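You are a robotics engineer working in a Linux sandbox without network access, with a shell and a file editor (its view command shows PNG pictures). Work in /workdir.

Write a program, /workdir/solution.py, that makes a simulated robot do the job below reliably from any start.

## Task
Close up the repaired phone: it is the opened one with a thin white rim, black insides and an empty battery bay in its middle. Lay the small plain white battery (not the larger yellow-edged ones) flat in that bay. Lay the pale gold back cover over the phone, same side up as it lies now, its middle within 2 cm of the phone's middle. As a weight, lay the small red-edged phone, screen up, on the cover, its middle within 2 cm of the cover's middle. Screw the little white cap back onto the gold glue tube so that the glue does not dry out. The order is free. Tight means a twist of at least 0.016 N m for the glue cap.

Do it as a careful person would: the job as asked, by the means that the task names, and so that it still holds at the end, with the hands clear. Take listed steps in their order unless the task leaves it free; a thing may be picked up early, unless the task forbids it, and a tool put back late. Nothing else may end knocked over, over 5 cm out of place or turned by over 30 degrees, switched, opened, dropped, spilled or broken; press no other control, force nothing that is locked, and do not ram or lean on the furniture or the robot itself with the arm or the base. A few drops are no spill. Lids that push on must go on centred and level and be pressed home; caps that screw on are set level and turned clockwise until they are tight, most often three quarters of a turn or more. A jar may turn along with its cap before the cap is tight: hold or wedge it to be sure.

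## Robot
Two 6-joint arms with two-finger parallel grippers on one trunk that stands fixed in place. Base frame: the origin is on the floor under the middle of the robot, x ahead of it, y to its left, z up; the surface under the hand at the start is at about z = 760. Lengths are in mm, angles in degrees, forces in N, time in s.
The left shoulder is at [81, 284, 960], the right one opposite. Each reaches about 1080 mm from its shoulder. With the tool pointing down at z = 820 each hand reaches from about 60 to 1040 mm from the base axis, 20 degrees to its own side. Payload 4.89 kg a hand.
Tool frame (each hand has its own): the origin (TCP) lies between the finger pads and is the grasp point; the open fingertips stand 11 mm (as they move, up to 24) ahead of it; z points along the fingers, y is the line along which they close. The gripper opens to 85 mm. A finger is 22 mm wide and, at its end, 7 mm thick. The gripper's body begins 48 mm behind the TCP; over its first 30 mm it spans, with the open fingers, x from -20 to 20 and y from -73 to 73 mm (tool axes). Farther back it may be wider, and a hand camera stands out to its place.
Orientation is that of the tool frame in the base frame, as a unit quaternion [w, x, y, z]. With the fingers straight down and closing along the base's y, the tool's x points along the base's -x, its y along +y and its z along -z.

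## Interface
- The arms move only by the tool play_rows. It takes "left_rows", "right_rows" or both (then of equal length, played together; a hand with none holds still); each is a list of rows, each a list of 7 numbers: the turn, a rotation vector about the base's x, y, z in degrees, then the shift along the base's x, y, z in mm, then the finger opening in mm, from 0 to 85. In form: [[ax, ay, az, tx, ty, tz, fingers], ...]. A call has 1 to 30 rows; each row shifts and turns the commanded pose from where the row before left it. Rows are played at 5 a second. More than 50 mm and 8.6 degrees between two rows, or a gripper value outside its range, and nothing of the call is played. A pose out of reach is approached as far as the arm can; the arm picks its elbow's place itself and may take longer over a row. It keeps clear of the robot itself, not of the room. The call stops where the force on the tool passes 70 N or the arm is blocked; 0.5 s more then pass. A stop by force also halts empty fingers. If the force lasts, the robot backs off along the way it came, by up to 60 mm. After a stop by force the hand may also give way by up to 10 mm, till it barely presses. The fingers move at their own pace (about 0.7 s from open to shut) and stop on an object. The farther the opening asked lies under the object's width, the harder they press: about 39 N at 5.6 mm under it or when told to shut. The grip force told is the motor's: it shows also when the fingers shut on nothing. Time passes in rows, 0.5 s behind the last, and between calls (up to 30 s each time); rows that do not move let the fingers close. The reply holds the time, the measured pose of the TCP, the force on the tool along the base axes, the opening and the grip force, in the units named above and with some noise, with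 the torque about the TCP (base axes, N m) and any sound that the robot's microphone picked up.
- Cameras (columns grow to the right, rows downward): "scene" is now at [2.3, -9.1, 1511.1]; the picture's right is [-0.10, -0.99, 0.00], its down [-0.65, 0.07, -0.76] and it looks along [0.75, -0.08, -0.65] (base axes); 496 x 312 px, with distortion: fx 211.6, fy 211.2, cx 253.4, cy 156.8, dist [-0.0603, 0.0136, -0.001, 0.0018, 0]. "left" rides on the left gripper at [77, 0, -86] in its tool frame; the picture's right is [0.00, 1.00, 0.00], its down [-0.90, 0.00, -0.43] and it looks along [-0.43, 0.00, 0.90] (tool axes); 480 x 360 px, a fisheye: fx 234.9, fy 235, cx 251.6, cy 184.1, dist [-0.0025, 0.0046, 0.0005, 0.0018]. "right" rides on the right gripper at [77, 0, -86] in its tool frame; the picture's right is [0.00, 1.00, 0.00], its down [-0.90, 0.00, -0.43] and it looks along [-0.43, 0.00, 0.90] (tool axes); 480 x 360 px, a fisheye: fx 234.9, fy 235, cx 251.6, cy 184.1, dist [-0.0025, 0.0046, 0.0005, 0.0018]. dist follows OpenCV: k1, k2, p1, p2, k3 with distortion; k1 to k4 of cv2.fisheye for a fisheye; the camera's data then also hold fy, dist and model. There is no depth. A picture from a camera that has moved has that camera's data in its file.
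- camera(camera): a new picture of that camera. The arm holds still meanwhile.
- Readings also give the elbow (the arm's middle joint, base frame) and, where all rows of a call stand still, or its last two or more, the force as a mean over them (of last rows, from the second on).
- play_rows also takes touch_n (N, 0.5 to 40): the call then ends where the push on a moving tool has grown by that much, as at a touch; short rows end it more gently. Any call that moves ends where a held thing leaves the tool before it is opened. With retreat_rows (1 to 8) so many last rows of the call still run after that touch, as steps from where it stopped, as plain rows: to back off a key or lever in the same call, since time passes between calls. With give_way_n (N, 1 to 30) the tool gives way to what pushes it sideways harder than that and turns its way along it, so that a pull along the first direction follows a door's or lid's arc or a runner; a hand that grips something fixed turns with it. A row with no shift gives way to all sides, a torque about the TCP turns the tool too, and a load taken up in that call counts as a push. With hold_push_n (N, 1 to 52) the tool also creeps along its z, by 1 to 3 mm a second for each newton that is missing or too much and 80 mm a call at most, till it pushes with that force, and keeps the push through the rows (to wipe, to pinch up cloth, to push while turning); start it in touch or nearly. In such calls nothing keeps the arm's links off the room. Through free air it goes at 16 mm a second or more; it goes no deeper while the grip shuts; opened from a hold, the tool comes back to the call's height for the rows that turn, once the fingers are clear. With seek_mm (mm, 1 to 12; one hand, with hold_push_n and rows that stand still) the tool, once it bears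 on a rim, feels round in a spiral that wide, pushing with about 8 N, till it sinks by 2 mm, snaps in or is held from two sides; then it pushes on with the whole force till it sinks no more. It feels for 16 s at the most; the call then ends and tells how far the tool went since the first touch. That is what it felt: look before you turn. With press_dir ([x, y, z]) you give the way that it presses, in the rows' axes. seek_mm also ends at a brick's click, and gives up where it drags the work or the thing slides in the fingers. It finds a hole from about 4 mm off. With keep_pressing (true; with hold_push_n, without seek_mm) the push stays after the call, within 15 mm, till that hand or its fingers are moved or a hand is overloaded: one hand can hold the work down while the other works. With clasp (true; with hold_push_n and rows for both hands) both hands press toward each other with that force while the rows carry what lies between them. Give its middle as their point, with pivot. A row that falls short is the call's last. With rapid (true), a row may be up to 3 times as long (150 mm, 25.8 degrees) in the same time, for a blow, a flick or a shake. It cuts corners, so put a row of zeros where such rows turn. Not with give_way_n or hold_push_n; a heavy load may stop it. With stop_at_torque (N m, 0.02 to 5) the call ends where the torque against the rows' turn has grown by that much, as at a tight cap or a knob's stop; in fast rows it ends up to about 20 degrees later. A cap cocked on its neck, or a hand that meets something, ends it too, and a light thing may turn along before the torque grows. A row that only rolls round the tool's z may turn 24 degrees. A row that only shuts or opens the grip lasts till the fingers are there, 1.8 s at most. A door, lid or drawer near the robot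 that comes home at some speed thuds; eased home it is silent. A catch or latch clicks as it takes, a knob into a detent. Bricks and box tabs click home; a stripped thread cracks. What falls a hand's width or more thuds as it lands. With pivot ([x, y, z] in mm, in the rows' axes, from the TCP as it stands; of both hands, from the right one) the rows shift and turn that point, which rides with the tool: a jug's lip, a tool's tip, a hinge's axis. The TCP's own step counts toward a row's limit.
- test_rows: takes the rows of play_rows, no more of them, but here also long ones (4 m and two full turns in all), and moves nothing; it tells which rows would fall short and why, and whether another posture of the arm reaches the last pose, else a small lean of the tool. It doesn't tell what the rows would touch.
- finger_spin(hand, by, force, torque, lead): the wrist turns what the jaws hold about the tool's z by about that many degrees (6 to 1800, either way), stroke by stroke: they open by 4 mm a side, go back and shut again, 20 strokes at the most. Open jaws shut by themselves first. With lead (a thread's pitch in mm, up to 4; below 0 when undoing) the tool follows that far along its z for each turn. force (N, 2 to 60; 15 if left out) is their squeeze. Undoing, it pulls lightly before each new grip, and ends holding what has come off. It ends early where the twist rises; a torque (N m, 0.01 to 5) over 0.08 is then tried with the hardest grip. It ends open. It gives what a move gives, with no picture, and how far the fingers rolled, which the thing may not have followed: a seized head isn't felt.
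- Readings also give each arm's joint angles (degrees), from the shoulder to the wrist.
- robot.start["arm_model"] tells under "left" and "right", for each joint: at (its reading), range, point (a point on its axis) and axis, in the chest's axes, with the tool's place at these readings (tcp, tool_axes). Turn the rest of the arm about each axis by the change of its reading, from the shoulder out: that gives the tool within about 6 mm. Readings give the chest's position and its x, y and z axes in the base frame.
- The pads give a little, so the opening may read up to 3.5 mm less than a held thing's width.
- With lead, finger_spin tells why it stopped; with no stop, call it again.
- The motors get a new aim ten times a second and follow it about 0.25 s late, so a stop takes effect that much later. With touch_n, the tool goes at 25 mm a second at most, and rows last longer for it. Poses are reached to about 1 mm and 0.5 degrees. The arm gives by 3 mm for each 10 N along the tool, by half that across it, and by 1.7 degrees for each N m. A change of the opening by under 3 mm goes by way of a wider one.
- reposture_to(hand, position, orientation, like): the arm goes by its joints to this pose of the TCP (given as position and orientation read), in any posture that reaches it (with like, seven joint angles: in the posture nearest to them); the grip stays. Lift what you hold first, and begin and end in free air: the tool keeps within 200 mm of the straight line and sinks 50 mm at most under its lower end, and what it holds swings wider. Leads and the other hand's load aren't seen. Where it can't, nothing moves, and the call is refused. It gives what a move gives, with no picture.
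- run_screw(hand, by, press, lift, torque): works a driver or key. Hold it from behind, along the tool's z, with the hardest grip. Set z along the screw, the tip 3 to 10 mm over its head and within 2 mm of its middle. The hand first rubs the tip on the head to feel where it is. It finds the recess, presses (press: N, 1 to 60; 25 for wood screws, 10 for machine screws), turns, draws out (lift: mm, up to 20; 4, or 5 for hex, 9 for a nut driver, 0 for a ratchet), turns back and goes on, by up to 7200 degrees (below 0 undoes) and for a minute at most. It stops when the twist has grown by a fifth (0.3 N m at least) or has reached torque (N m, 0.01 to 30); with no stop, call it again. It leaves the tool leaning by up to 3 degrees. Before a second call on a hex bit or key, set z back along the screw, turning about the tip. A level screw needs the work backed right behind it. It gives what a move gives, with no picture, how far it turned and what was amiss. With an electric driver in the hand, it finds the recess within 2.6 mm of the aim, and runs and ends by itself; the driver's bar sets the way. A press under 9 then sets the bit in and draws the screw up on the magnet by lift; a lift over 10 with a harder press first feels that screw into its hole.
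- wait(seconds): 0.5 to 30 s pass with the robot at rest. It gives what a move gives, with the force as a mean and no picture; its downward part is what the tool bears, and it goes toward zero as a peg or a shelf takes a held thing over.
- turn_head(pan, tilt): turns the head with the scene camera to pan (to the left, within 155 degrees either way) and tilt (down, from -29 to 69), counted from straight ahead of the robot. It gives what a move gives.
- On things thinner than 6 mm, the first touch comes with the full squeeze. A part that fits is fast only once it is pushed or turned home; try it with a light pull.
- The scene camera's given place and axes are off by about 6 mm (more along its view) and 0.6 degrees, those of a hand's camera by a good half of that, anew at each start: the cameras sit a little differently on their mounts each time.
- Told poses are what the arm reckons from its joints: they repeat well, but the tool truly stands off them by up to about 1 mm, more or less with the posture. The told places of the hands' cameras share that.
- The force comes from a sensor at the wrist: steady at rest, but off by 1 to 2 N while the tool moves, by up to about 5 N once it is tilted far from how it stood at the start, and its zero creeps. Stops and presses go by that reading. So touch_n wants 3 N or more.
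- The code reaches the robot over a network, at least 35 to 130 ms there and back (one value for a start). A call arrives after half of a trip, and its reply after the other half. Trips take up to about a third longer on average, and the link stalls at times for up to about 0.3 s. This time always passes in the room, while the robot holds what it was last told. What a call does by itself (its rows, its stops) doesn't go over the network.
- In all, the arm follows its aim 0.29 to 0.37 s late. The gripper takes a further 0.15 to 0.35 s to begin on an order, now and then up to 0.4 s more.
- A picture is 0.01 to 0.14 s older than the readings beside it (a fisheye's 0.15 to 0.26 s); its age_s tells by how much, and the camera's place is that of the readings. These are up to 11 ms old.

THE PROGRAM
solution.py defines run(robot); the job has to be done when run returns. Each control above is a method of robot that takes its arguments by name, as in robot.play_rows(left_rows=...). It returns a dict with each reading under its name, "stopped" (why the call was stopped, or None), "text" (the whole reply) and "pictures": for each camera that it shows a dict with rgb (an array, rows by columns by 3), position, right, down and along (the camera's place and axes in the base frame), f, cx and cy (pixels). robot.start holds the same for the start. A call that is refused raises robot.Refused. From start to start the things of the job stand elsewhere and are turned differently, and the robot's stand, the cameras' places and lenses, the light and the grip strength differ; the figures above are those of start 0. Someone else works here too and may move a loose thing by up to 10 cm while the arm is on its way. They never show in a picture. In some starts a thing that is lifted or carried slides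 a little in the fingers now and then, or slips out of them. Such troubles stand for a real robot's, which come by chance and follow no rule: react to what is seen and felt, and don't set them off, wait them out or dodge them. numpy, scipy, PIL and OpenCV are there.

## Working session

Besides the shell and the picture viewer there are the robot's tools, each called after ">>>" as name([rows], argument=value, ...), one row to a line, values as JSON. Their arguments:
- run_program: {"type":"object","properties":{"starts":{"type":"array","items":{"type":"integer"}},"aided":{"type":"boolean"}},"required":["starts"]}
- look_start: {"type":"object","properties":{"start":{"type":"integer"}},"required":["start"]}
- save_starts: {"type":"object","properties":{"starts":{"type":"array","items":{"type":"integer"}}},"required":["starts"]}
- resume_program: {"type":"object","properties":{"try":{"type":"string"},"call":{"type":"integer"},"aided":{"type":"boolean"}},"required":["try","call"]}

Start 0 reads:
t: 0.0
left_position: [688.9, 382.1, 1014.0]
left_orientation: [0.0, -0.001, 1.0, 0.0]
left_force: [0.0, 0.0, 0.0]
left_torque: [0.0, 0.0, 0.0]
left_opening: 85.2
left_gripper_force: 0.1
left_joint angles: [-8.9, 19.0, 0.0, 86.7, 105.6, 90.0, -8.8]
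left_elbow: [198.1, 434.0, 1361.9]
right_position: [637.1, -206.3, 1027.9]
right_orientation: [-0.001, 0.0, 1.0, 0.0]
right_force: [0.0, 0.0, 0.0]
right_torque: [0.0, 0.0, 0.0]
right_opening: 85.2
right_gripper_force: 0.0
right_joint angles: [7.7, 16.6, 0.0, 87.8, 104.3, 90.0, 7.7]
right_elbow: [179.1, -397.0, 1367.0]
chest position: [-0.2, 0.1, 960.1]
chest axes: [[1.0, -0.0002, 0.0], [0.0002, 1.0, 0.0], [0.0, 0.0, 1.0]]
head pan, tilt: [-5.9, 40.9]
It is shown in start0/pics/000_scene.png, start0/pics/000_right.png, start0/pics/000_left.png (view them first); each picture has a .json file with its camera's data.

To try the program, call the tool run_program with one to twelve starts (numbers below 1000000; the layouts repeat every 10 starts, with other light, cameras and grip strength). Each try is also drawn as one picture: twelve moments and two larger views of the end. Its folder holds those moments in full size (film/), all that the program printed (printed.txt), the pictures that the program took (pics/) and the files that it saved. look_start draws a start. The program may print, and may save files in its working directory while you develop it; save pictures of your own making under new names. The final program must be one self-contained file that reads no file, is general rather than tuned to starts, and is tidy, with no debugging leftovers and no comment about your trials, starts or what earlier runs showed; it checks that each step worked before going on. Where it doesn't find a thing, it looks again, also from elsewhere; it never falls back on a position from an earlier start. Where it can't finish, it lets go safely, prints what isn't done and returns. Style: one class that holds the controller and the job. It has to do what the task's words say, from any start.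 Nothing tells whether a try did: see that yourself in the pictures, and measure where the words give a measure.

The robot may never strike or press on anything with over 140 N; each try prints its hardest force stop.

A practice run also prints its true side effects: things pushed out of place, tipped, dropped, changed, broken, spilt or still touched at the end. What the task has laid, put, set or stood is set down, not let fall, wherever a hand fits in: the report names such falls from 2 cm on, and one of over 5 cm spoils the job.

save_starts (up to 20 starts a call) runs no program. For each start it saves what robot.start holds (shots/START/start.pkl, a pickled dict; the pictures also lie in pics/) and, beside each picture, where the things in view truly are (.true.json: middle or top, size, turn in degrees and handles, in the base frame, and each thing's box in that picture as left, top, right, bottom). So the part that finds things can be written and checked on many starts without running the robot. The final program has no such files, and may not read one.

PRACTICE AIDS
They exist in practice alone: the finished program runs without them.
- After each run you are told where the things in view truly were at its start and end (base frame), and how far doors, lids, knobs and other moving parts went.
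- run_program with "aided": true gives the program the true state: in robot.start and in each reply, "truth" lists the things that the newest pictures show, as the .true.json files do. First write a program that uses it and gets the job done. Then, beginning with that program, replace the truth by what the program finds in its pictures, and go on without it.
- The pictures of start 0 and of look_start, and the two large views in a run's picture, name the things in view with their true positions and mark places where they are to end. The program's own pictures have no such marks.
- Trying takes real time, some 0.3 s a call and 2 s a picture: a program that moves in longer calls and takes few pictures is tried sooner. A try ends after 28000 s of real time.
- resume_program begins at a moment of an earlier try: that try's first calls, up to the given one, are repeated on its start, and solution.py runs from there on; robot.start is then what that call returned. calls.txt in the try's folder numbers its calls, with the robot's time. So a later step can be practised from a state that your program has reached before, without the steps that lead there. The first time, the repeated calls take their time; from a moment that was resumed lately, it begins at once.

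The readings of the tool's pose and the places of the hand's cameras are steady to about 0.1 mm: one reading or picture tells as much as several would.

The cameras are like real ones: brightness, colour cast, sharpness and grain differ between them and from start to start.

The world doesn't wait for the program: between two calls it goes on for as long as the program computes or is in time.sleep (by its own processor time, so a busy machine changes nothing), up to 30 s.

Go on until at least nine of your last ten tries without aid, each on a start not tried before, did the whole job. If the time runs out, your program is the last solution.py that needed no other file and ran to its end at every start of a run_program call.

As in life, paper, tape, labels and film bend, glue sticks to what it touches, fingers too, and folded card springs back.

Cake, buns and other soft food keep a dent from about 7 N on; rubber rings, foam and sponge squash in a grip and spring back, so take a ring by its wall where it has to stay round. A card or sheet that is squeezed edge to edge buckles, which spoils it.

```bash
cd /workdir; ls -laR . | head -50; cat start0/pics/*.json; nproc; free -g; python3 -c "import cv2, scipy, numpy; print(cv2.__version__, scipy.__version__, numpy.__version__)"; pip list 2>/dev/null
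```

```text
.:
total 16
drwxr-xr-x  4 agent agent 4096 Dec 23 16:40 .
drwxr-xr-x 22 root  root  4096 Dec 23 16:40 ..
drwxr-xr-x  2 agent agent 4096 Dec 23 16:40 pics
drwxr-xr-x  3 agent agent 4096 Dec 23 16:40 start0

./pics:
total 8
drwxr-xr-x 2 agent agent 4096 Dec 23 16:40 .
drwxr-xr-x 4 agent agent 4096 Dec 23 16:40 ..

./start0:
total 12
drwxr-xr-x 3 agent agent 4096 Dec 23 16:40 .
drwxr-xr-x 4 agent agent 4096 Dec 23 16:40 ..
drwxr-xr-x 2 agent agent 4096 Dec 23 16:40 pics

./start0/pics:
total 852
drwxr-xr-x 2 agent agent   4096 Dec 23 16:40 .
drwxr-xr-x 3 agent agent   4096 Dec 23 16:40 ..
-rw-r--r-- 1 agent agent    268 Jan  1  1970 000_left.json
-rw-r--r-- 1 agent agent 285597 Jan  1  1970 000_left.png
-rw-r--r-- 1 agent agent    270 Jan  1  1970 000_right.json
-rw-r--r-- 1 agent agent 293058 Jan  1  1970 000_right.png
-rw-r--r-- 1 agent agent    272 Jan  1  1970 000_scene.json
-rw-r--r-- 1 agent agent 267928 Jan  1  1970 000_scene.png
{"position": [612.0, 382.5, 1099.0], "right": [-0.0029, 1.0, 0.0001], "down": [0.9028, 0.0026, 0.4299], "along": [0.4299, 0.0013, -0.9028], "f": 234.9, "cx": 251.6, "cy": 184.1, "fy": 235.0, "dist": [-0.0025, 0.0046, 0.0005, 0.0018], "model": "fisheye", "age_s": 0.21}{"position": [561.0, -206.2, 1113.9], "right": [-0.0023, 1.0, 0.0005], "down": [0.9034, 0.0018, 0.4288], "along": [0.4288, 0.0014, -0.9034], "f": 234.9, "cx": 251.6, "cy": 184.1, "fy": 235.0, "dist": [-0.0025, 0.0046, 0.0005, 0.0018], "model": "fisheye", "age_s": 0.227}{"position": [2.3, -9.1, 1511.1], "right": [-0.1034, -0.9946, 0.0], "down": [-0.6514, 0.0677, -0.7557], "along": [0.7516, -0.0781, -0.6549], "f": 211.6, "cx": 253.4, "cy": 156.8, "fy": 211.2, "dist": [-0.0603, 0.0136, -0.001, 0.0018, 0], "model": "radial", "age_s": 0.043}2
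               total        used        free      shared  buff/cache   available
Mem:               3           0           3           0           0           3
Swap:              0           0           0
4.12.0 1.16.1 2.3.5
```

View /workdir/start0/pics/000_scene.png

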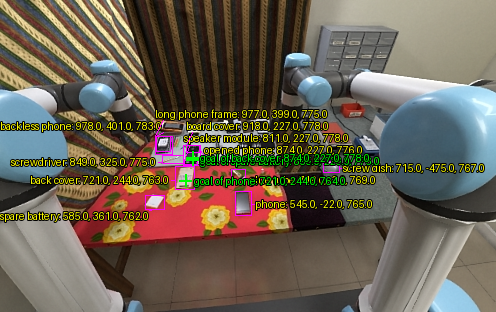

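View /workdir/start0/pics/000_right.png

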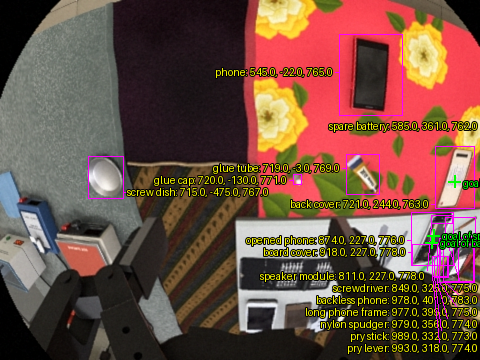

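View /workdir/start0/pics/000_left.png

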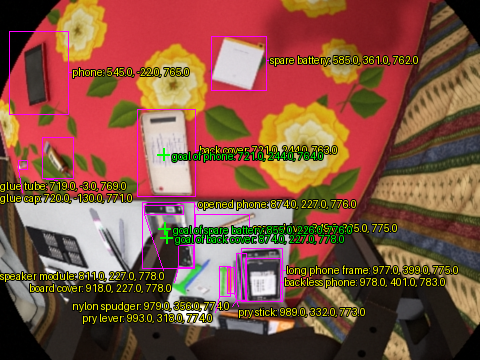

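>>> save_starts(starts=[0,1,2,3,4,5,6,7,8,9,10,11,12,13,14,15,16,17,18,19])

```text
shots/0: start.pkl, pics/000_scene.true.json, pics/000_right.true.json, pics/000_left.true.json
shots/1: start.pkl, pics/000_scene.true.json, pics/000_right.true.json, pics/000_left.true.json
shots/2: start.pkl, pics/000_scene.true.json, pics/000_right.true.json, pics/000_left.true.json
shots/3: start.pkl, pics/000_scene.true.json, pics/000_right.true.json, pics/000_left.true.json
shots/4: start.pkl, pics/000_scene.true.json, pics/000_right.true.json, pics/000_left.true.json
shots/5: start.pkl, pics/000_scene.true.json, pics/000_right.true.json, pics/000_left.true.json
shots/6: start.pkl, pics/000_scene.true.json, pics/000_right.true.json, pics/000_left.true.json
shots/7: start.pkl, pics/000_scene.true.json, pics/000_right.true.json, pics/000_left.true.json
shots/8: start.pkl, pics/000_scene.true.json, pics/000_right.true.json, pics/000_left.true.json
shots/9: start.pkl, pics/000_scene.true.json, pics/000_right.true.json, pics/000_left.true.json
shots/10: start.pkl, pics/000_scene.true.json, pics/000_right.true.json, pics/000_left.true.json
shots/11: start.pkl, pics/000_scene.true.json, pics/000_right.true.json, pics/000_left.true.json
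shots/12: start.pkl, pics/000_scene.true.json, pics/000_right.true.json, pics/000_left.true.json
shots/13: start.pkl, pics/000_scene.true.json, pics/000_right.true.json, pics/000_left.true.json
shots/14: start.pkl, pics/000_scene.true.json, pics/000_right.true.json, pics/000_left.true.json
shots/15: start.pkl, pics/000_scene.true.json, pics/000_right.true.json, pics/000_left.true.json
shots/16: start.pkl, pics/000_scene.true.json, pics/000_right.true.json, pics/000_left.true.json
shots/17: start.pkl, pics/000_scene.true.json, pics/000_right.true.json, pics/000_left.true.json
shots/18: start.pkl, pics/000_scene.true.json, pics/000_right.true.json, pics/000_left.true.json
shots/19: start.pkl, pics/000_scene.true.json, pics/000_right.true.json, pics/000_left.true.json
```

>>> look_start(start=1)

```text
t: 0.0
left_position: [487.8, 276.0, 971.5]
left_orientation: [0.0, 0.0, 1.0, 0.0]
left_force: [0.0, 0.0, 0.0]
left_torque: [0.0, 0.0, 0.0]
left_opening: 85.2
left_gripper_force: 0.1
left_joint angles: [1.3, -2.9, 0.0, 118.8, 115.8, 90.0, 1.3]
left_elbow: [37.9, 413.1, 1383.9]
right_position: [621.0, -203.6, 1058.0]
right_orientation: [0.0, 0.0, 1.0, 0.0]
right_force: [0.0, 0.0, 0.0]
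right_torque: [0.0, 0.0, 0.0]
right_opening: 85.2
right_gripper_force: 0.0
right_joint angles: [8.2, 13.7, 0.0, 87.0, 100.7, 90.0, 8.2]
right_elbow: [158.9, -398.9, 1373.0]
chest position: [-0.0, 0.0, 960.1]
chest axes: [[1.0, -0.0002, 0.0], [0.0002, 1.0, 0.0], [0.0, 0.0, 1.0]]
head pan, tilt: [-9.9, 45.7]
pictures: runs/002_start1/pics/000_scene.png, runs/002_start1/pics/000_right.png, runs/002_start1/pics/000_left.png
```

```bash
cd /workdir; ls shots/0 shots/0/pics; for f in shots/0/pics/*.true.json; do echo $f; cat $f; echo; done; python3 -c "
import pickle
d=pickle.load(open('shots/0/start.pkl','rb'))
for k,v in d.items():
    if k=='pictures':
        for c,p in v.items(): print(c,{a:(b.shape if hasattr(b,'shape') and b.ndim>1 else b) for a,b in p.items()})
    else: print(k,repr(v))
"
```

```text
shots/0:
pics
start.pkl

shots/0/pics:
000_left.json
000_left.png
000_left.true.json
000_right.json
000_right.png
000_right.true.json
000_scene.json
000_scene.png
000_scene.true.json
shots/0/pics/000_left.true.json
{"time_s": 0.0, "things": [{"name": "spare battery", "centre": [585.0, 361.0, 762.0], "size": [58.0, 69.0, 4.0], "yaw": 72.0, "tilt": 0, "foot_top_z": [760.0, 764.0], "box": [211, 36, 266, 90]}, {"name": "battery bay", "top": [855.0, 226.0, 776.0], "size": [64.0, 68.0], "yaw": -90.0}, {"name": "back cover", "centre": [721.0, 244.0, 763.0], "size": [73.0, 140.0, 6.0], "yaw": -90.0, "tilt": 0, "foot_top_z": [760.0, 766.0], "box": [137, 109, 195, 196]}, {"name": "opened phone", "centre": [874.0, 227.0, 776.0], "size": [75.0, 148.0, 7.0], "yaw": -90.0, "tilt": 0, "foot_top_z": [772.0, 779.0], "box": [142, 202, 194, 268]}, {"name": "phone", "centre": [545.0, -22.0, 765.0], "size": [62.0, 114.0, 10.0], "yaw": -90.0, "tilt": 0, "foot_top_z": [760.0, 770.0], "box": [9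, 31, 68, 114]}, {"name": "glue tube", "centre": [719.0, -3.0, 769.0], "size": [28.0, 18.0, 93.0], "yaw": -45.0, "tilt": 90, "foot_top_z": [760.0, 778.0], "box": [42, 137, 73, 178]}, {"name": "glue cap", "centre": [720.0, -130.0, 771.0], "size": [12.0, 12.0, 21.0], "yaw": -90.0, "tilt": 0, "foot_top_z": [760.0, 781.0], "box": [18, 160, 27, 169]}, {"name": "screwdriver", "centre": [849.0, 325.0, 775.0], "size": [7.0, 8.0, 108.0], "yaw": -155.0, "tilt": 90, "foot_top_z": [770.0, 781.0], "box": [195, 214, 249, 239]}, {"name": "speaker module", "centre": [811.0, 227.0, 778.0], "size": [69.0, 16.0, 2.0], "yaw": -90.0, "tilt": 0, "foot_top_z": [777.0, 779.0], "box": [144, 205, 183, 214]}, {"name": "board cover", "centre": [918.0, 227.0, 778.0], "size": [69.0, 54.0, 1.0], "yaw": -90.0, "tilt": 0, "foot_top_z": [777.0, 779.0], "box": [178, 245, 193, 267]}, {"name": "backless phone", "centre": [978.0, 401.0, 783.0], "size": [63.0, 122.0, 9.0], "yaw": -87.0, "tilt": 0, "foot_top_z": [778.0, 787.0], "box": [245, 258, 280, 301]}, {"name": "long phone frame", "centre": [977.0, 399.0, 775.0], "size": [72.0, 152.0, 6.0], "yaw": -85.0, "tilt": 0, "foot_top_z": [772.0, 778.0], "box": [241, 248, 282, 301]}, {"name": "nylon spudger", "centre": [979.0, 356.0, 774.0], "size": [7.0, 146.0, 4.0], "yaw": -87.0, "tilt": 0, "foot_top_z": [772.0, 776.0], "box": [236, 253, 246, 300]}, {"name": "screw dish", "centre": [715.0, -475.0, 767.0], "size": [80.0, 78.0, 14.0], "yaw": -90.0, "tilt": 0, "foot_top_z": [760.0, 774.0]}, {"name": "pry stick", "centre": [989.0, 332.0, 773.0], "size": [11.0, 80.0, 3.0], "yaw": -94.0, "tilt": 0, "foot_top_z": [772.0, 775.0], "box": [227, 267, 234, 293]}, {"name": "pry lever", "centre": [993.0, 318.0, 774.0], "size": [19.0, 98.0, 5.0], "yaw": -97.0, "tilt": 0, "foot_top_z":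 [772.0, 777.0], "box": [219, 266, 230, 296]}]}
shots/0/pics/000_right.true.json
{"time_s": 0.0, "things": [{"name": "spare battery", "centre": [585.0, 361.0, 762.0], "size": [58.0, 69.0, 4.0], "yaw": 72.0, "tilt": 0, "foot_top_z": [760.0, 764.0], "box": [482, 105, 509, 147]}, {"name": "battery bay", "top": [855.0, 226.0, 776.0], "size": [64.0, 68.0], "yaw": -90.0}, {"name": "back cover", "centre": [721.0, 244.0, 763.0], "size": [73.0, 140.0, 6.0], "yaw": -90.0, "tilt": 0, "foot_top_z": [760.0, 766.0], "box": [435, 146, 474, 208]}, {"name": "opened phone", "centre": [874.0, 227.0, 776.0], "size": [75.0, 148.0, 7.0], "yaw": -90.0, "tilt": 0, "foot_top_z": [772.0, 779.0], "box": [411, 212, 453, 265]}, {"name": "phone", "centre": [545.0, -22.0, 765.0], "size": [62.0, 114.0, 10.0], "yaw": -90.0, "tilt": 0, "foot_top_z": [760.0, 770.0], "box": [339, 34, 402, 115]}, {"name": "glue tube", "centre": [719.0, -3.0, 769.0], "size": [28.0, 18.0, 93.0], "yaw": -45.0, "tilt": 90, "foot_top_z": [760.0, 778.0], "box": [346, 154, 379, 194]}, {"name": "glue cap", "centre": [720.0, -130.0, 771.0], "size": [12.0, 12.0, 21.0], "yaw": -90.0, "tilt": 0, "foot_top_z": [760.0, 781.0], "box": [293, 174, 301, 184]}, {"name": "screwdriver", "centre": [849.0, 325.0, 775.0], "size": [7.0, 8.0, 108.0], "yaw": -155.0, "tilt": 90, "foot_top_z": [770.0, 781.0], "box": [445, 217, 475, 237]}, {"name": "speaker module", "centre": [811.0, 227.0, 778.0], "size": [69.0, 16.0, 2.0], "yaw": -90.0, "tilt": 0, "foot_top_z": [777.0, 779.0], "box": [431, 215, 452, 223]}, {"name": "board cover", "centre": [918.0, 227.0, 778.0], "size": [69.0, 54.0, 1.0], "yaw": -90.0, "tilt": 0, "foot_top_z": [777.0, 779.0], "box": [412, 244, 440, 265]}, {"name": "backless phone", "centre": [978.0, 401.0, 783.0], "size": [63.0, 122.0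, 9.0], "yaw": -87.0, "tilt": 0, "foot_top_z": [778.0, 787.0], "box": [443, 244, 473, 281]}, {"name": "long phone frame", "centre": [977.0, 399.0, 775.0], "size": [72.0, 152.0, 6.0], "yaw": -85.0, "tilt": 0, "foot_top_z": [772.0, 778.0], "box": [439, 238, 474, 282]}, {"name": "nylon spudger", "centre": [979.0, 356.0, 774.0], "size": [7.0, 146.0, 4.0], "yaw": -87.0, "tilt": 0, "foot_top_z": [772.0, 776.0], "box": [437, 243, 458, 282]}, {"name": "screw dish", "centre": [715.0, -475.0, 767.0], "size": [80.0, 78.0, 14.0], "yaw": -90.0, "tilt": 0, "foot_top_z": [760.0, 774.0], "box": [88, 156, 123, 198]}, {"name": "pry stick", "centre": [989.0, 332.0, 773.0], "size": [11.0, 80.0, 3.0], "yaw": -94.0, "tilt": 0, "foot_top_z": [772.0, 775.0], "box": [434, 256, 448, 277]}, {"name": "pry lever", "centre": [993.0, 318.0, 774.0], "size": [19.0, 98.0, 5.0], "yaw": -97.0, "tilt": 0, "foot_top_z": [772.0, 777.0], "box": [432, 256, 447, 276]}]}
shots/0/pics/000_scene.true.json
{"time_s": 0.0, "things": [{"name": "spare battery", "centre": [585.0, 361.0, 762.0], "size": [58.0, 69.0, 4.0], "yaw": 72.0, "tilt": 0, "foot_top_z": [760.0, 764.0], "box": [145, 195, 164, 209]}, {"name": "battery bay", "top": [855.0, 226.0, 776.0], "size": [64.0, 68.0], "yaw": -90.0}, {"name": "back cover", "centre": [721.0, 244.0, 763.0], "size": [73.0, 140.0, 6.0], "yaw": -90.0, "tilt": 0, "foot_top_z": [760.0, 766.0], "box": [175, 166, 194, 189]}, {"name": "opened phone", "centre": [874.0, 227.0, 776.0], "size": [75.0, 148.0, 7.0], "yaw": -90.0, "tilt": 0, "foot_top_z": [772.0, 779.0], "box": [183, 145, 200, 165]}, {"name": "phone", "centre": [545.0, -22.0, 765.0], "size": [62.0, 114.0, 10.0], "yaw": -90.0, "tilt": 0, "foot_top_z": [760.0, 770.0], "box": [235, 191, 251, 215]}, {"name": "glue tube", "centre":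 [719.0, -3.0, 769.0], "size": [28.0, 18.0, 93.0], "yaw": -45.0, "tilt": 90, "foot_top_z": [760.0, 778.0], "box": [231, 169, 245, 180]}, {"name": "glue cap", "centre": [720.0, -130.0, 771.0], "size": [12.0, 12.0, 21.0], "yaw": -90.0, "tilt": 0, "foot_top_z": [760.0, 781.0]}, {"name": "screwdriver", "centre": [849.0, 325.0, 775.0], "size": [7.0, 8.0, 108.0], "yaw": -155.0, "tilt": 90, "foot_top_z": [770.0, 781.0], "box": [162, 155, 183, 163]}, {"name": "speaker module", "centre": [811.0, 227.0, 778.0], "size": [69.0, 16.0, 2.0], "yaw": -90.0, "tilt": 0, "foot_top_z": [777.0, 779.0], "box": [184, 160, 197, 164]}, {"name": "board cover", "centre": [918.0, 227.0, 778.0], "size": [69.0, 54.0, 1.0], "yaw": -90.0, "tilt": 0, "foot_top_z": [777.0, 779.0], "box": [186, 145, 199, 152]}, {"name": "backless phone", "centre": [978.0, 401.0, 783.0], "size": [63.0, 122.0, 9.0], "yaw": -87.0, "tilt": 0, "foot_top_z": [778.0, 787.0], "box": [156, 136, 170, 151]}, {"name": "long phone frame", "centre": [977.0, 399.0, 775.0], "size": [72.0, 152.0, 6.0], "yaw": -85.0, "tilt": 0, "foot_top_z": [772.0, 778.0], "box": [155, 136, 172, 154]}, {"name": "nylon spudger", "centre": [979.0, 356.0, 774.0], "size": [7.0, 146.0, 4.0], "yaw": -87.0, "tilt": 0, "foot_top_z": [772.0, 776.0]}, {"name": "screw dish", "centre": [715.0, -475.0, 767.0], "size": [80.0, 78.0, 14.0], "yaw": -90.0, "tilt": 0, "foot_top_z": [760.0, 774.0], "box": [323, 161, 339, 172]}, {"name": "pry stick", "centre": [989.0, 332.0, 773.0], "size": [11.0, 80.0, 3.0], "yaw": -94.0, "tilt": 0, "foot_top_z": [772.0, 775.0]}, {"name": "pry lever", "centre": [993.0, 318.0, 774.0], "size": [19.0, 98.0, 5.0], "yaw": -97.0, "tilt": 0, "foot_top_z": [772.0, 777.0]}]}
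stopped None
text 't: 0.0\nleft_position: [688.9, 382.1, 1014.0]\nleft_orientation: [0.0, -0.001, 1.0, 0.0]\nleft_force: [0.0, 0.0, 0.0]\nleft_torque: [0.0, 0.0, 0.0]\nleft_opening: 85.2\nleft_gripper_force: 0.1\nleft_joint angles: [-8.9, 19.0, 0.0, 86.7, 105.6, 90.0, -8.8]\nleft_elbow: [198.1, 434.0, 1361.9]\nright_position: [637.1, -206.3, 1027.9]\nright_orientation: [-0.001, 0.0, 1.0, 0.0]\nright_force: [0.0, 0.0, 0.0]\nright_torque: [0.0, 0.0, 0.0]\nright_opening: 85.2\nright_gripper_force: 0.0\nright_joint angles: [7.7, 16.6, 0.0, 87.8, 104.3, 90.0, 7.7]\nright_elbow: [179.1, -397.0, 1367.0]\nchest position: [-0.2, 0.1, 960.1]\nchest axes: [[1.0, -0.0002, 0.0], [0.0002, 1.0, 0.0], [0.0, 0.0, 1.0]]\nhead pan, tilt: [-5.9, 40.9]'
t 0.0
left_position [688.9, 382.1, 1014.0]
left_orientation [0.0, -0.001, 1.0, 0.0]
left_force [0.0, 0.0, 0.0]
left_torque [0.0, 0.0, 0.0]
left_opening 85.2
left_gripper_force 0.1
left_joint angles [-8.9, 19.0, 0.0, 86.7, 105.6, 90.0, -8.8]
left_elbow [198.1, 434.0, 1361.9]
right_position [637.1, -206.3, 1027.9]
right_orientation [-0.001, 0.0, 1.0, 0.0]
right_force [0.0, 0.0, 0.0]
right_torque [0.0, 0.0, 0.0]
right_opening 85.2
right_gripper_force 0.0
right_joint angles [7.7, 16.6, 0.0, 87.8, 104.3, 90.0, 7.7]
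right_elbow [179.1, -397.0, 1367.0]
chest position [-0.2, 0.1, 960.1]
chest axes [[1.0, -0.0002, 0.0], [0.0002, 1.0, 0.0], [0.0, 0.0, 1.0]]
head pan, tilt [-5.9, 40.9]
scene {'position': array([   2.3,   -9.1, 1511.1]), 'right': array([-0.1034, -0.9946,  0.    ]), 'down': array([-0.6514,  0.0677, -0.7557]), 'along': array([ 0.7516, -0.0781, -0.6549]), 'f': 211.6, 'cx': 253.4, 'cy': 156.8, 'fy': 211.2, 'dist': array([-0.0603,  0.0136, -0.001 ,  0.0018,  0.    ]), 'model': 'radial', 'age_s': 0.043, 'rgb': (312, 496, 3)}
right {'position': array([ 561. , -206.2, 1113.9]), 'right': array([-2.3e-03,  1.0e+00,  5.0e-04]), 'down': array([0.9034, 0.0018, 0.4288]), 'along': array([ 0.4288,  0.0014, -0.9034]), 'f': 234.9, 'cx': 251.6, 'cy': 184.1, 'fy': 235.0, 'dist': array([-0.0025,  0.0046,  0.0005,  0.0018]), 'model': 'fisheye', 'age_s': 0.227, 'rgb': (360, 480, 3)}
left {'position': array([ 612. ,  382.5, 1099. ]), 'right': array([-2.9e-03,  1.0e+00,  1.0e-04]), 'down': array([0.9028, 0.0026, 0.4299]), 'along': array([ 0.4299,  0.0013, -0.9028]), 'f': 234.9, 'cx': 251.6, 'cy': 184.1, 'fy': 235.0, 'dist': array([-0.0025,  0.0046,  0.0005,  0.0018]), 'model': 'fisheye', 'age_s': 0.21, 'rgb': (360, 480, 3)}
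arm_model {'left': {'at': [-8.86, 18.98, 0.0, 86.69, 105.62, 89.98, -8.77], 'range': [[-170.0, 170.0], [-95.0, 112.0], [0.0, 0.0], [2.0, 164.0], [-66.0, 273.0], [-170.0, 170.0], [-175.0, 175.0]], 'point': [[60.0, 420.0, 0.0], [81.3, 283.6, 0.0], [81.3, 283.6, 0.0], [197.7, 434.4, 401.9], [570.6, 492.5, 296.0], [590.2, 367.0, 296.0], [688.9, 382.3, 195.9]], 'axis': [[0.0, 0.0, -1.0], [-0.154, 0.9881, 0.0], [0.0, 0.0, 0.0], [-0.154, 0.9881, 0.0], [0.154, -0.9881, 0.0], [0.9881, 0.154, -0.0009], [0.0008, 0.0005, 1.0]], 'slides': [False, False, False, False, False, False, False], 'tcp': [688.8, 382.3, 53.8], 'tool_axes': [[-1.0, -0.0015, 0.0008], [-0.0015, 1.0, -0.0005], [-0.0008, -0.0005, -1.0]]}, 'right': {'at': [7.74, 16.61, 0.0, 87.77, 104.27, 89.99, 7.68], 'range': [[-170.0, 170.0], [-95.0, 112.0], [0.0, 0.0], [2.0, 164.0], [-66.0, 273.0], [-170.0, 170.0], [-175.0, 175.0]], 'point': [[60.0, -420.0, 0.0], [41.4, -283.3, 0.0], [41.4, -283.3, 0.0], [179.4, -396.7, 407.3], [555.7, -345.6, 309.9], [538.6, -219.7, 309.9], [637.5, -206.3, 209.7]], 'axis': [[0.0, 0.0, 1.0], [-0.1347, 0.9909, 0.0], [0.0, 0.0, 0.0], [-0.1347, 0.9909, 0.0], [0.1347, -0.9909, 0.0], [-0.9909, -0.1347, 0.0019], [-0.0019, 0.0, -1.0]], 'slides': [False, False, False, False, False, False, False], 'tcp': [637.2, -206.3, 67.7], 'tool_axes': [[-1.0, -0.001, 0.0019], [-0.001, 1.0, 0.0], [-0.0019, 0.0, -1.0]]}}
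```

```bash
cd /workdir; mkdir -p dev; cat > dev/tab.py <<'E'
import json,pickle,sys
for s in range(20):
    th={}
    for c in ['left','right','scene']:
        for t in json.load(open(f'shots/{s}/pics/000_{c}.true.json'))['things']: th[t['name']]=t
    d=pickle.load(open(f'shots/{s}/start.pkl','rb'))
    print('== ',s,d['left_position'],d['right_position'],d['head pan, tilt'],d['chest position'],d['pictures']['scene']['position'], d['pictures']['scene']['rgb'].shape,d['pictures']['left']['rgb'].shape, d['pictures']['left']['f'])
    for n in ['spare battery','battery bay','back cover','opened phone','phone','glue tube','glue cap','screwdriver','screw dish','backless phone']:
        t=th.get(n)
        if t: print('   ',n,t.get('centre',t.get('top')),t['size'],t['yaw'],t.get('tilt'),t.get('foot_top_z'))
        else: print('   ',n,None)
    print('   other',set(th)-{'spare battery','battery bay','back cover','opened phone','phone','glue tube','glue cap','screwdriver','screw dish','backless phone','speaker module','board cover','long phone frame','nylon spudger','pry stick','pry lever'})
E
python3 dev/tab.py
```

```text
==  0 [688.9, 382.1, 1014.0] [637.1, -206.3, 1027.9] [-5.9, 40.9] [-0.2, 0.1, 960.1] [   2.3   -9.1 1511.1] (312, 496, 3) (360, 480, 3) 234.9
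    spare battery [585.0, 361.0, 762.0] [58.0, 69.0, 4.0] 72.0 0 [760.0, 764.0]
    battery bay [855.0, 226.0, 776.0] [64.0, 68.0] -90.0 None None
    back cover [721.0, 244.0, 763.0] [73.0, 140.0, 6.0] -90.0 0 [760.0, 766.0]
    opened phone [874.0, 227.0, 776.0] [75.0, 148.0, 7.0] -90.0 0 [772.0, 779.0]
    phone [545.0, -22.0, 765.0] [62.0, 114.0, 10.0] -90.0 0 [760.0, 770.0]
    glue tube [719.0, -3.0, 769.0] [28.0, 18.0, 93.0] -45.0 90 [760.0, 778.0]
    glue cap [720.0, -130.0, 771.0] [12.0, 12.0, 21.0] -90.0 0 [760.0, 781.0]
    screwdriver [849.0, 325.0, 775.0] [7.0, 8.0, 108.0] -155.0 90 [770.0, 781.0]
    screw dish [715.0, -475.0, 767.0] [80.0, 78.0, 14.0] -90.0 0 [760.0, 774.0]
    backless phone [978.0, 401.0, 783.0] [63.0, 122.0, 9.0] -87.0 0 [778.0, 787.0]
   other set()
==  1 [487.8, 276.0, 971.5] [621.0, -203.6, 1058.0] [-9.9, 45.7] [-0.0, 0.0, 960.1] [  -2.4  -14.6 1503.9] (312, 496, 3) (360, 480, 3) 234.9
    spare battery [600.0, 332.0, 762.0] [58.0, 69.0, 4.0] 108.0 0 [760.0, 764.0]
    battery bay [855.0, 126.0, 776.0] [64.0, 68.0] -90.0 None None
    back cover [493.0, 68.0, 763.0] [73.0, 140.0, 6.0] -90.0 0 [760.0, 766.0]
    opened phone [874.0, 127.0, 776.0] [75.0, 148.0, 7.0] -90.0 0 [772.0, 779.0]
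    phone [586.0, -61.0, 765.0] [62.0, 114.0, 10.0] -90.0 0 [760.0, 770.0]
    glue tube [719.0, -103.0, 769.0] [28.0, 18.0, 93.0] -45.0 90 [760.0, 778.0]
    glue cap [720.0, -230.0, 771.0] [12.0, 12.0, 21.0] -90.0 0 [760.0, 781.0]
    screwdriver [849.0, 225.0, 775.0] [7.0, 8.0, 108.0] -155.0 90 [770.0, 781.0]
    screw dish None
    backless phone None
   other {'opening strip', 'wallet flap', 'bit wallet'}
==  2 [683.2, 345.5, 1002.2] [609.2, -234.5, 988.9] [13.8, 46.4] [-0.1, 0.1, 960.1] [  -4.2   20.1 1502.8] (312, 496, 3) (360, 480, 3) 234.9
    spare battery [516.0, 179.0, 762.0] [58.0, 69.0, 4.0] 9.0 0 [760.0, 764.0]
    battery bay [905.0, 126.0, 776.0] [64.0, 68.0] -90.0 None None
    back cover [654.0, 228.0, 763.0] [73.0, 140.0, 6.0] -90.0 0 [760.0, 766.0]
    opened phone [924.0, 127.0, 776.0] [75.0, 148.0, 7.0] -90.0 0 [772.0, 779.0]
    phone [515.0, -4.0, 765.0] [62.0, 114.0, 10.0] -90.0 0 [760.0, 770.0]
    glue tube [769.0, -103.0, 769.0] [28.0, 18.0, 93.0] -45.0 90 [760.0, 778.0]
    glue cap [770.0, -230.0, 771.0] [12.0, 12.0, 21.0] -90.0 0 [760.0, 781.0]
    screwdriver [899.0, 225.0, 775.0] [7.0, 8.0, 108.0] -155.0 90 [770.0, 781.0]
    screw dish [765.0, -575.0, 767.0] [80.0, 78.0, 14.0] -90.0 0 [760.0, 774.0]
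    backless phone [1028.0, 300.0, 783.0] [63.0, 122.0, 9.0] -87.0 0 [778.0, 787.0]
   other {'opening strip'}
==  3 [672.6, 266.9, 966.8] [688.5, -311.2, 973.8] [-2.0, 45.1] [-0.0, 0.2, 959.8] [-7.0000e-01 -3.0000e+00  1.5047e+03] (312, 496, 3) (360, 480, 3) 234.9
    spare battery [429.0, 331.0, 762.0] [58.0, 69.0, 4.0] -144.0 0 [760.0, 764.0]
    battery bay [805.0, 126.0, 776.0] [64.0, 68.0] -90.0 None None
    back cover [483.0, 57.0, 763.0] [73.0, 140.0, 6.0] -90.0 0 [760.0, 766.0]
    opened phone [824.0, 127.0, 776.0] [75.0, 148.0, 7.0] -90.0 0 [772.0, 779.0]
    phone [553.0, -157.0, 765.0] [62.0, 114.0, 10.0] -90.0 0 [760.0, 770.0]
    glue tube [669.0, -103.0, 769.0] [28.0, 18.0, 93.0] -45.0 90 [760.0, 778.0]
    glue cap [670.0, -230.0, 771.0] [12.0, 12.0, 21.0] -90.0 0 [760.0, 781.0]
    screwdriver [799.0, 225.0, 775.0] [7.0, 8.0, 108.0] -155.0 90 [770.0, 781.0]
    screw dish None
    backless phone None
   other {'wallet flap', 'flat bit', 'star bit', 'swivel cap', 'bit wallet'}
==  4 [570.3, 230.7, 1001.7] [681.3, -259.3, 974.5] [9.6, 46.1] [-0.1, -0.1, 960.0] [  -2.6   14.1 1503.3] (312, 496, 3) (360, 480, 3) 234.9
    spare battery [614.0, 154.0, 762.0] [58.0, 69.0, 4.0] 70.0 0 [760.0, 764.0]
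    battery bay [805.0, 126.0, 776.0] [64.0, 68.0] -90.0 None None
    back cover [427.0, 101.0, 763.0] [73.0, 140.0, 6.0] -90.0 0 [760.0, 766.0]
    opened phone [824.0, 127.0, 776.0] [75.0, 148.0, 7.0] -90.0 0 [772.0, 779.0]
    phone [615.0, 62.0, 765.0] [62.0, 114.0, 10.0] -90.0 0 [760.0, 770.0]
    glue tube [669.0, -103.0, 769.0] [28.0, 18.0, 93.0] -45.0 90 [760.0, 778.0]
    glue cap [670.0, -230.0, 771.0] [12.0, 12.0, 21.0] -90.0 0 [760.0, 781.0]
    screwdriver [799.0, 225.0, 775.0] [7.0, 8.0, 108.0] -155.0 90 [770.0, 781.0]
    screw dish [665.0, -575.0, 767.0] [80.0, 78.0, 14.0] -90.0 0 [760.0, 774.0]
    backless phone None
   other {'pointed spudger', 'wallet flap', 'tweezers', 'opening strip', 'tweezer leg', 'bit wallet'}
==  5 [593.4, 313.6, 1064.6] [533.5, -171.3, 987.2] [16.8, 39.8] [0.1, 0.0, 960.2] [-1.0000e-01  2.5900e+01  1.5129e+03] (312, 496, 3) (360, 480, 3) 234.9
    spare battery [469.0, 317.0, 762.0] [58.0, 69.0, 4.0] -44.0 0 [760.0, 764.0]
    battery bay [855.0, 226.0, 776.0] [64.0, 68.0] -90.0 None None
    back cover [639.0, 106.0, 763.0] [73.0, 140.0, 6.0] -90.0 0 [760.0, 766.0]
    opened phone [874.0, 227.0, 776.0] [75.0, 148.0, 7.0] -90.0 0 [772.0, 779.0]
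    phone [512.0, -36.0, 765.0] [62.0, 114.0, 10.0] -90.0 0 [760.0, 770.0]
    glue tube [719.0, -3.0, 769.0] [28.0, 18.0, 93.0] -45.0 90 [760.0, 778.0]
    glue cap [720.0, -130.0, 771.0] [12.0, 12.0, 21.0] -90.0 0 [760.0, 781.0]
    screwdriver [849.0, 325.0, 775.0] [7.0, 8.0, 108.0] -155.0 90 [770.0, 781.0]
    screw dish [715.0, -475.0, 767.0] [80.0, 78.0, 14.0] -90.0 0 [760.0, 774.0]
    backless phone None
   other set()
==  6 [536.9, 338.6, 1036.2] [720.4, -261.9, 978.2] [20.3, 46.0] [0.0, -0.1, 960.0] [  -6.7   29.4 1503.4] (312, 496, 3) (360, 480, 3) 234.9
    spare battery [516.0, 356.0, 762.0] [58.0, 69.0, 4.0] 9.0 0 [760.0, 764.0]
    battery bay [855.0, 126.0, 776.0] [64.0, 68.0] -90.0 None None
    back cover [657.0, -4.0, 763.0] [73.0, 140.0, 6.0] -90.0 0 [760.0, 766.0]
    opened phone [874.0, 127.0, 776.0] [75.0, 148.0, 7.0] -90.0 0 [772.0, 779.0]
    phone [558.0, 75.0, 765.0] [62.0, 114.0, 10.0] -90.0 0 [760.0, 770.0]
    glue tube [719.0, -103.0, 769.0] [28.0, 18.0, 93.0] -45.0 90 [760.0, 778.0]
    glue cap [720.0, -230.0, 771.0] [12.0, 12.0, 21.0] -90.0 0 [760.0, 781.0]
    screwdriver None
    screw dish [715.0, -575.0, 767.0] [80.0, 78.0, 14.0] -90.0 0 [760.0, 774.0]
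    backless phone None
   other {'pointed spudger', 'wallet flap', 'dust brush', 'tweezers', 'opening strip', 'swivel cap', 'tweezer leg', 'bit wallet'}
==  7 [638.4, 378.6, 1014.2] [519.7, -209.8, 1013.3] [3.0, 42.3] [0.1, -0.1, 960.2] [1.500e+00 4.600e+00 1.509e+03] (312, 496, 3) (360, 480, 3) 234.9
    spare battery [589.0, 187.0, 762.0] [58.0, 69.0, 4.0] -32.0 0 [760.0, 764.0]
    battery bay [855.0, 176.0, 776.0] [64.0, 68.0] -90.0 None None
    back cover [563.0, 45.0, 763.0] [73.0, 140.0, 6.0] -90.0 0 [760.0, 766.0]
    opened phone [874.0, 177.0, 776.0] [75.0, 148.0, 7.0] -90.0 0 [772.0, 779.0]
    phone [602.0, -47.0, 765.0] [62.0, 114.0, 10.0] -90.0 0 [760.0, 770.0]
    glue tube [719.0, -53.0, 769.0] [28.0, 18.0, 93.0] -45.0 90 [760.0, 778.0]
    glue cap [720.0, -180.0, 771.0] [12.0, 12.0, 21.0] -90.0 0 [760.0, 781.0]
    screwdriver [849.0, 275.0, 775.0] [7.0, 8.0, 108.0] -155.0 90 [770.0, 781.0]
    screw dish None
    backless phone [978.0, 351.0, 783.0] [63.0, 122.0, 9.0] -87.0 0 [778.0, 787.0]
   other {'steel spudger'}
==  8 [575.7, 256.6, 1058.7] [585.8, -216.2, 988.2] [2.9, 47.5] [0.0, 0.2, 959.9] [  -2.9    4.1 1501.2] (312, 496, 3) (360, 480, 3) 234.9
    spare battery [514.0, 352.0, 762.0] [58.0, 69.0, 4.0] 34.0 0 [760.0, 764.0]
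    battery bay [805.0, 126.0, 776.0] [64.0, 68.0] -90.0 None None
    back cover [529.0, -122.0, 763.0] [73.0, 140.0, 6.0] -90.0 0 [760.0, 766.0]
    opened phone [824.0, 127.0, 776.0] [75.0, 148.0, 7.0] -90.0 0 [772.0, 779.0]
    phone [424.0, 80.0, 765.0] [62.0, 114.0, 10.0] -90.0 0 [760.0, 770.0]
    glue tube [669.0, -103.0, 769.0] [28.0, 18.0, 93.0] -45.0 90 [760.0, 778.0]
    glue cap [670.0, -230.0, 771.0] [12.0, 12.0, 21.0] -90.0 0 [760.0, 781.0]
    screwdriver [799.0, 225.0, 775.0] [7.0, 8.0, 108.0] -155.0 90 [770.0, 781.0]
    screw dish [665.0, -575.0, 767.0] [80.0, 78.0, 14.0] -90.0 0 [760.0, 774.0]
    backless phone None
   other {'wallet flap', 'dust brush', 'opening strip', 'tweezer leg', 'bit wallet'}
==  9 [627.3, 480.5, 1021.4] [533.0, -173.9, 997.3] [0.8, 46.4] [-0.1, 0.0, 959.9] [-1.8000e+00  1.1000e+00  1.5028e+03] (312, 496, 3) (360, 480, 3) 234.9
    spare battery [776.0, 436.0, 762.0] [58.0, 69.0, 4.0] -22.0 0 [760.0, 764.0]
    battery bay [905.0, 226.0, 776.0] [64.0, 68.0] -90.0 None None
    back cover [538.0, 233.0, 763.0] [73.0, 140.0, 6.0] -90.0 0 [760.0, 766.0]
    opened phone [924.0, 227.0, 776.0] [75.0, 148.0, 7.0] -90.0 0 [772.0, 779.0]
    phone [635.0, -39.0, 765.0] [62.0, 114.0, 10.0] -90.0 0 [760.0, 770.0]
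    glue tube [769.0, -3.0, 769.0] [28.0, 18.0, 93.0] -45.0 90 [760.0, 778.0]
    glue cap [770.0, -130.0, 771.0] [12.0, 12.0, 21.0] -90.0 0 [760.0, 781.0]
    screwdriver [899.0, 325.0, 775.0] [7.0, 8.0, 108.0] -155.0 90 [770.0, 781.0]
    screw dish [765.0, -475.0, 767.0] [80.0, 78.0, 14.0] -90.0 0 [760.0, 774.0]
    backless phone None
   other set()
==  10 [564.1, 304.1, 979.4] [595.5, -124.7, 1050.3] [15.1, 49.4] [0.2, -0.0, 959.9] [  -7.5   21.2 1498.4] (312, 496, 3) (360, 480, 3) 234.9
    spare battery [585.0, 361.0, 762.0] [58.0, 69.0, 4.0] 72.0 0 [760.0, 764.0]
    battery bay [855.0, 226.0, 776.0] [64.0, 68.0] -90.0 None None
    back cover [721.0, 244.0, 763.0] [73.0, 140.0, 6.0] -90.0 0 [760.0, 766.0]
    opened phone [874.0, 227.0, 776.0] [75.0, 148.0, 7.0] -90.0 0 [772.0, 779.0]
    phone [545.0, -22.0, 765.0] [62.0, 114.0, 10.0] -90.0 0 [760.0, 770.0]
    glue tube [719.0, -3.0, 769.0] [28.0, 18.0, 93.0] -45.0 90 [760.0, 778.0]
    glue cap [720.0, -130.0, 771.0] [12.0, 12.0, 21.0] -90.0 0 [760.0, 781.0]
    screwdriver [849.0, 325.0, 775.0] [7.0, 8.0, 108.0] -155.0 90 [770.0, 781.0]
    screw dish None
    backless phone None
   other {'opening strip', 'tweezer leg', 'wallet flap', 'bit wallet'}
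==  11 [478.1, 292.6, 972.4] [620.0, -263.2, 975.0] [20.4, 50.4] [-0.1, -0.1, 959.8] [ -10.7   28.1 1497.1] (312, 496, 3) (360, 480, 3) 234.9
    spare battery [600.0, 332.0, 762.0] [58.0, 69.0, 4.0] 108.0 0 [760.0, 764.0]
    battery bay [855.0, 126.0, 776.0] [64.0, 68.0] -90.0 None None
    back cover [493.0, 68.0, 763.0] [73.0, 140.0, 6.0] -90.0 0 [760.0, 766.0]
    opened phone [874.0, 127.0, 776.0] [75.0, 148.0, 7.0] -90.0 0 [772.0, 779.0]
    phone [586.0, -61.0, 765.0] [62.0, 114.0, 10.0] -90.0 0 [760.0, 770.0]
    glue tube [719.0, -103.0, 769.0] [28.0, 18.0, 93.0] -45.0 90 [760.0, 778.0]
    glue cap [720.0, -230.0, 771.0] [12.0, 12.0, 21.0] -90.0 0 [760.0, 781.0]
    screwdriver [849.0, 225.0, 775.0] [7.0, 8.0, 108.0] -155.0 90 [770.0, 781.0]
    screw dish [715.0, -575.0, 767.0] [80.0, 78.0, 14.0] -90.0 0 [760.0, 774.0]
    backless phone None
   other {'opening strip', 'tweezer leg', 'wallet flap', 'bit wallet'}
==  12 [572.5, 297.1, 983.1] [569.7, -168.7, 1056.3] [-11.1, 43.2] [0.0, -0.0, 960.1] [-6.0000e-01 -1.6700e+01  1.5076e+03] (312, 496, 3) (360, 480, 3) 234.9
    spare battery [516.0, 179.0, 762.0] [58.0, 69.0, 4.0] 9.0 0 [760.0, 764.0]
    battery bay [905.0, 126.0, 776.0] [64.0, 68.0] -90.0 None None
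    back cover [654.0, 228.0, 763.0] [73.0, 140.0, 6.0] -90.0 0 [760.0, 766.0]
    opened phone [924.0, 127.0, 776.0] [75.0, 148.0, 7.0] -90.0 0 [772.0, 779.0]
    phone [515.0, -4.0, 765.0] [62.0, 114.0, 10.0] -90.0 0 [760.0, 770.0]
    glue tube [769.0, -103.0, 769.0] [28.0, 18.0, 93.0] -45.0 90 [760.0, 778.0]
    glue cap [770.0, -230.0, 771.0] [12.0, 12.0, 21.0] -90.0 0 [760.0, 781.0]
    screwdriver [899.0, 225.0, 775.0] [7.0, 8.0, 108.0] -155.0 90 [770.0, 781.0]
    screw dish None
    backless phone None
   other set()
==  13 [651.2, 263.7, 993.6] [510.3, -231.0, 1004.0] [1.4, 45.6] [0.0, -0.2, 959.9] [-1.1000e+00  2.1000e+00  1.5041e+03] (312, 496, 3) (360, 480, 3) 234.9
    spare battery [429.0, 331.0, 762.0] [58.0, 69.0, 4.0] -144.0 0 [760.0, 764.0]
    battery bay [805.0, 126.0, 776.0] [64.0, 68.0] -90.0 None None
    back cover [483.0, 57.0, 763.0] [73.0, 140.0, 6.0] -90.0 0 [760.0, 766.0]
    opened phone [824.0, 127.0, 776.0] [75.0, 148.0, 7.0] -90.0 0 [772.0, 779.0]
    phone [553.0, -157.0, 765.0] [62.0, 114.0, 10.0] -90.0 0 [760.0, 770.0]
    glue tube [669.0, -103.0, 769.0] [28.0, 18.0, 93.0] -45.0 90 [760.0, 778.0]
    glue cap [670.0, -230.0, 771.0] [12.0, 12.0, 21.0] -90.0 0 [760.0, 781.0]
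    screwdriver [799.0, 225.0, 775.0] [7.0, 8.0, 108.0] -155.0 90 [770.0, 781.0]
    screw dish None
    backless phone [928.0, 301.0, 783.0] [63.0, 122.0, 9.0] -87.0 0 [778.0, 787.0]
   other {'steel spudger'}
==  14 [558.2, 270.3, 1066.7] [665.3, -288.7, 1045.0] [-0.1, 44.4] [-0.1, 0.1, 960.1] [ 0.0000e+00 -1.0000e-01  1.5058e+03] (312, 496, 3) (360, 480, 3) 234.9
    spare battery [614.0, 154.0, 762.0] [58.0, 69.0, 4.0] 70.0 0 [760.0, 764.0]
    battery bay [805.0, 126.0, 776.0] [64.0, 68.0] -90.0 None None
    back cover [427.0, 101.0, 763.0] [73.0, 140.0, 6.0] -90.0 0 [760.0, 766.0]
    opened phone [824.0, 127.0, 776.0] [75.0, 148.0, 7.0] -90.0 0 [772.0, 779.0]
    phone [615.0, 62.0, 765.0] [62.0, 114.0, 10.0] -90.0 0 [760.0, 770.0]
    glue tube [669.0, -103.0, 769.0] [28.0, 18.0, 93.0] -45.0 90 [760.0, 778.0]
    glue cap [670.0, -230.0, 771.0] [12.0, 12.0, 21.0] -90.0 0 [760.0, 781.0]
    screwdriver [799.0, 225.0, 775.0] [7.0, 8.0, 108.0] -155.0 90 [770.0, 781.0]
    screw dish [665.0, -575.0, 767.0] [80.0, 78.0, 14.0] -90.0 0 [760.0, 774.0]
    backless phone None
   other {'wallet flap', 'tweezers', 'opening strip', 'tweezer leg', 'bit wallet'}
==  15 [557.9, 321.8, 1064.0] [648.3, -122.4, 1030.5] [13.5, 41.9] [0.0, -0.2, 960.0] [-4.0000e-01  2.0500e+01  1.5095e+03] (312, 496, 3) (360, 480, 3) 234.9
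    spare battery [469.0, 317.0, 762.0] [58.0, 69.0, 4.0] -44.0 0 [760.0, 764.0]
    battery bay [855.0, 226.0, 776.0] [64.0, 68.0] -90.0 None None
    back cover [639.0, 106.0, 763.0] [73.0, 140.0, 6.0] -90.0 0 [760.0, 766.0]
    opened phone [874.0, 227.0, 776.0] [75.0, 148.0, 7.0] -90.0 0 [772.0, 779.0]
    phone [512.0, -36.0, 765.0] [62.0, 114.0, 10.0] -90.0 0 [760.0, 770.0]
    glue tube [719.0, -3.0, 769.0] [28.0, 18.0, 93.0] -45.0 90 [760.0, 778.0]
    glue cap [720.0, -130.0, 771.0] [12.0, 12.0, 21.0] -90.0 0 [760.0, 781.0]
    screwdriver [849.0, 325.0, 775.0] [7.0, 8.0, 108.0] -155.0 90 [770.0, 781.0]
    screw dish [715.0, -475.0, 767.0] [80.0, 78.0, 14.0] -90.0 0 [760.0, 774.0]
    backless phone None
   other {'opening strip', 'tweezer leg', 'wallet flap', 'bit wallet'}
==  16 [702.5, 298.3, 1011.6] [627.8, -223.7, 1026.8] [-8.4, 51.9] [0.0, 0.0, 959.8] [  -8.1  -11.5 1494.9] (312, 496, 3) (360, 480, 3) 234.9
    spare battery [516.0, 356.0, 762.0] [58.0, 69.0, 4.0] 9.0 0 [760.0, 764.0]
    battery bay [855.0, 126.0, 776.0] [64.0, 68.0] -90.0 None None
    back cover [657.0, -4.0, 763.0] [73.0, 140.0, 6.0] -90.0 0 [760.0, 766.0]
    opened phone [874.0, 127.0, 776.0] [75.0, 148.0, 7.0] -90.0 0 [772.0, 779.0]
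    phone [558.0, 75.0, 765.0] [62.0, 114.0, 10.0] -90.0 0 [760.0, 770.0]
    glue tube [719.0, -103.0, 769.0] [28.0, 18.0, 93.0] -45.0 90 [760.0, 778.0]
    glue cap [720.0, -230.0, 771.0] [12.0, 12.0, 21.0] -90.0 0 [760.0, 781.0]
    screwdriver [849.0, 225.0, 775.0] [7.0, 8.0, 108.0] -155.0 90 [770.0, 781.0]
    screw dish None
    backless phone [978.0, 301.0, 783.0] [63.0, 122.0, 9.0] -87.0 0 [778.0, 787.0]
   other {'steel spudger'}
==  17 [692.6, 303.6, 1024.7] [690.3, -231.5, 1005.6] [2.8, 38.9] [0.0, 0.2, 960.1] [   4.2    4.5 1514.3] (312, 496, 3) (360, 480, 3) 234.9
    spare battery [589.0, 187.0, 762.0] [58.0, 69.0, 4.0] -32.0 0 [760.0, 764.0]
    battery bay [855.0, 176.0, 776.0] [64.0, 68.0] -90.0 None None
    back cover [563.0, 45.0, 763.0] [73.0, 140.0, 6.0] -90.0 0 [760.0, 766.0]
    opened phone [874.0, 177.0, 776.0] [75.0, 148.0, 7.0] -90.0 0 [772.0, 779.0]
    phone [602.0, -47.0, 765.0] [62.0, 114.0, 10.0] -90.0 0 [760.0, 770.0]
    glue tube [719.0, -53.0, 769.0] [28.0, 18.0, 93.0] -45.0 90 [760.0, 778.0]
    glue cap [720.0, -180.0, 771.0] [12.0, 12.0, 21.0] -90.0 0 [760.0, 781.0]
    screwdriver [849.0, 275.0, 775.0] [7.0, 8.0, 108.0] -155.0 90 [770.0, 781.0]
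    screw dish [715.0, -525.0, 767.0] [80.0, 78.0, 14.0] -90.0 0 [760.0, 774.0]
    backless phone [978.0, 351.0, 783.0] [63.0, 122.0, 9.0] -87.0 0 [778.0, 787.0]
   other {'wallet flap', 'bit wallet'}
==  18 [692.3, 254.3, 1012.8] [680.6, -287.8, 992.8] [2.4, 43.0] [0.1, 0.1, 960.0] [1.1000e+00 3.6000e+00 1.5079e+03] (312, 496, 3) (360, 480, 3) 234.9
    spare battery [514.0, 352.0, 762.0] [58.0, 69.0, 4.0] 34.0 0 [760.0, 764.0]
    battery bay [805.0, 126.0, 776.0] [64.0, 68.0] -90.0 None None
    back cover [529.0, -122.0, 763.0] [73.0, 140.0, 6.0] -90.0 0 [760.0, 766.0]
    opened phone [824.0, 127.0, 776.0] [75.0, 148.0, 7.0] -90.0 0 [772.0, 779.0]
    phone [424.0, 80.0, 765.0] [62.0, 114.0, 10.0] -90.0 0 [760.0, 770.0]
    glue tube [669.0, -103.0, 769.0] [28.0, 18.0, 93.0] -45.0 90 [760.0, 778.0]
    glue cap [670.0, -230.0, 771.0] [12.0, 12.0, 21.0] -90.0 0 [760.0, 781.0]
    screwdriver [799.0, 225.0, 775.0] [7.0, 8.0, 108.0] -155.0 90 [770.0, 781.0]
    screw dish None
    backless phone [928.0, 301.0, 783.0] [63.0, 122.0, 9.0] -87.0 0 [778.0, 787.0]
   other {'wallet flap', 'bit wallet'}
==  19 [544.4, 354.9, 1059.8] [673.3, -163.0, 1015.7] [15.4, 54.1] [-0.1, 0.0, 959.9] [ -12.3   20.3 1492. ] (312, 496, 3) (360, 480, 3) 234.9
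    spare battery [776.0, 436.0, 762.0] [58.0, 69.0, 4.0] -22.0 0 [760.0, 764.0]
    battery bay [905.0, 226.0, 776.0] [64.0, 68.0] -90.0 None None
    back cover [538.0, 233.0, 763.0] [73.0, 140.0, 6.0] -90.0 0 [760.0, 766.0]
    opened phone [924.0, 227.0, 776.0] [75.0, 148.0, 7.0] -90.0 0 [772.0, 779.0]
    phone [635.0, -39.0, 765.0] [62.0, 114.0, 10.0] -90.0 0 [760.0, 770.0]
    glue tube [769.0, -3.0, 769.0] [28.0, 18.0, 93.0] -45.0 90 [760.0, 778.0]
    glue cap [770.0, -130.0, 771.0] [12.0, 12.0, 21.0] -90.0 0 [760.0, 781.0]
    screwdriver None
    screw dish [765.0, -475.0, 767.0] [80.0, 78.0, 14.0] -90.0 0 [760.0, 774.0]
    backless phone None
   other {'opening strip', 'wallet flap', 'bit wallet'}
```

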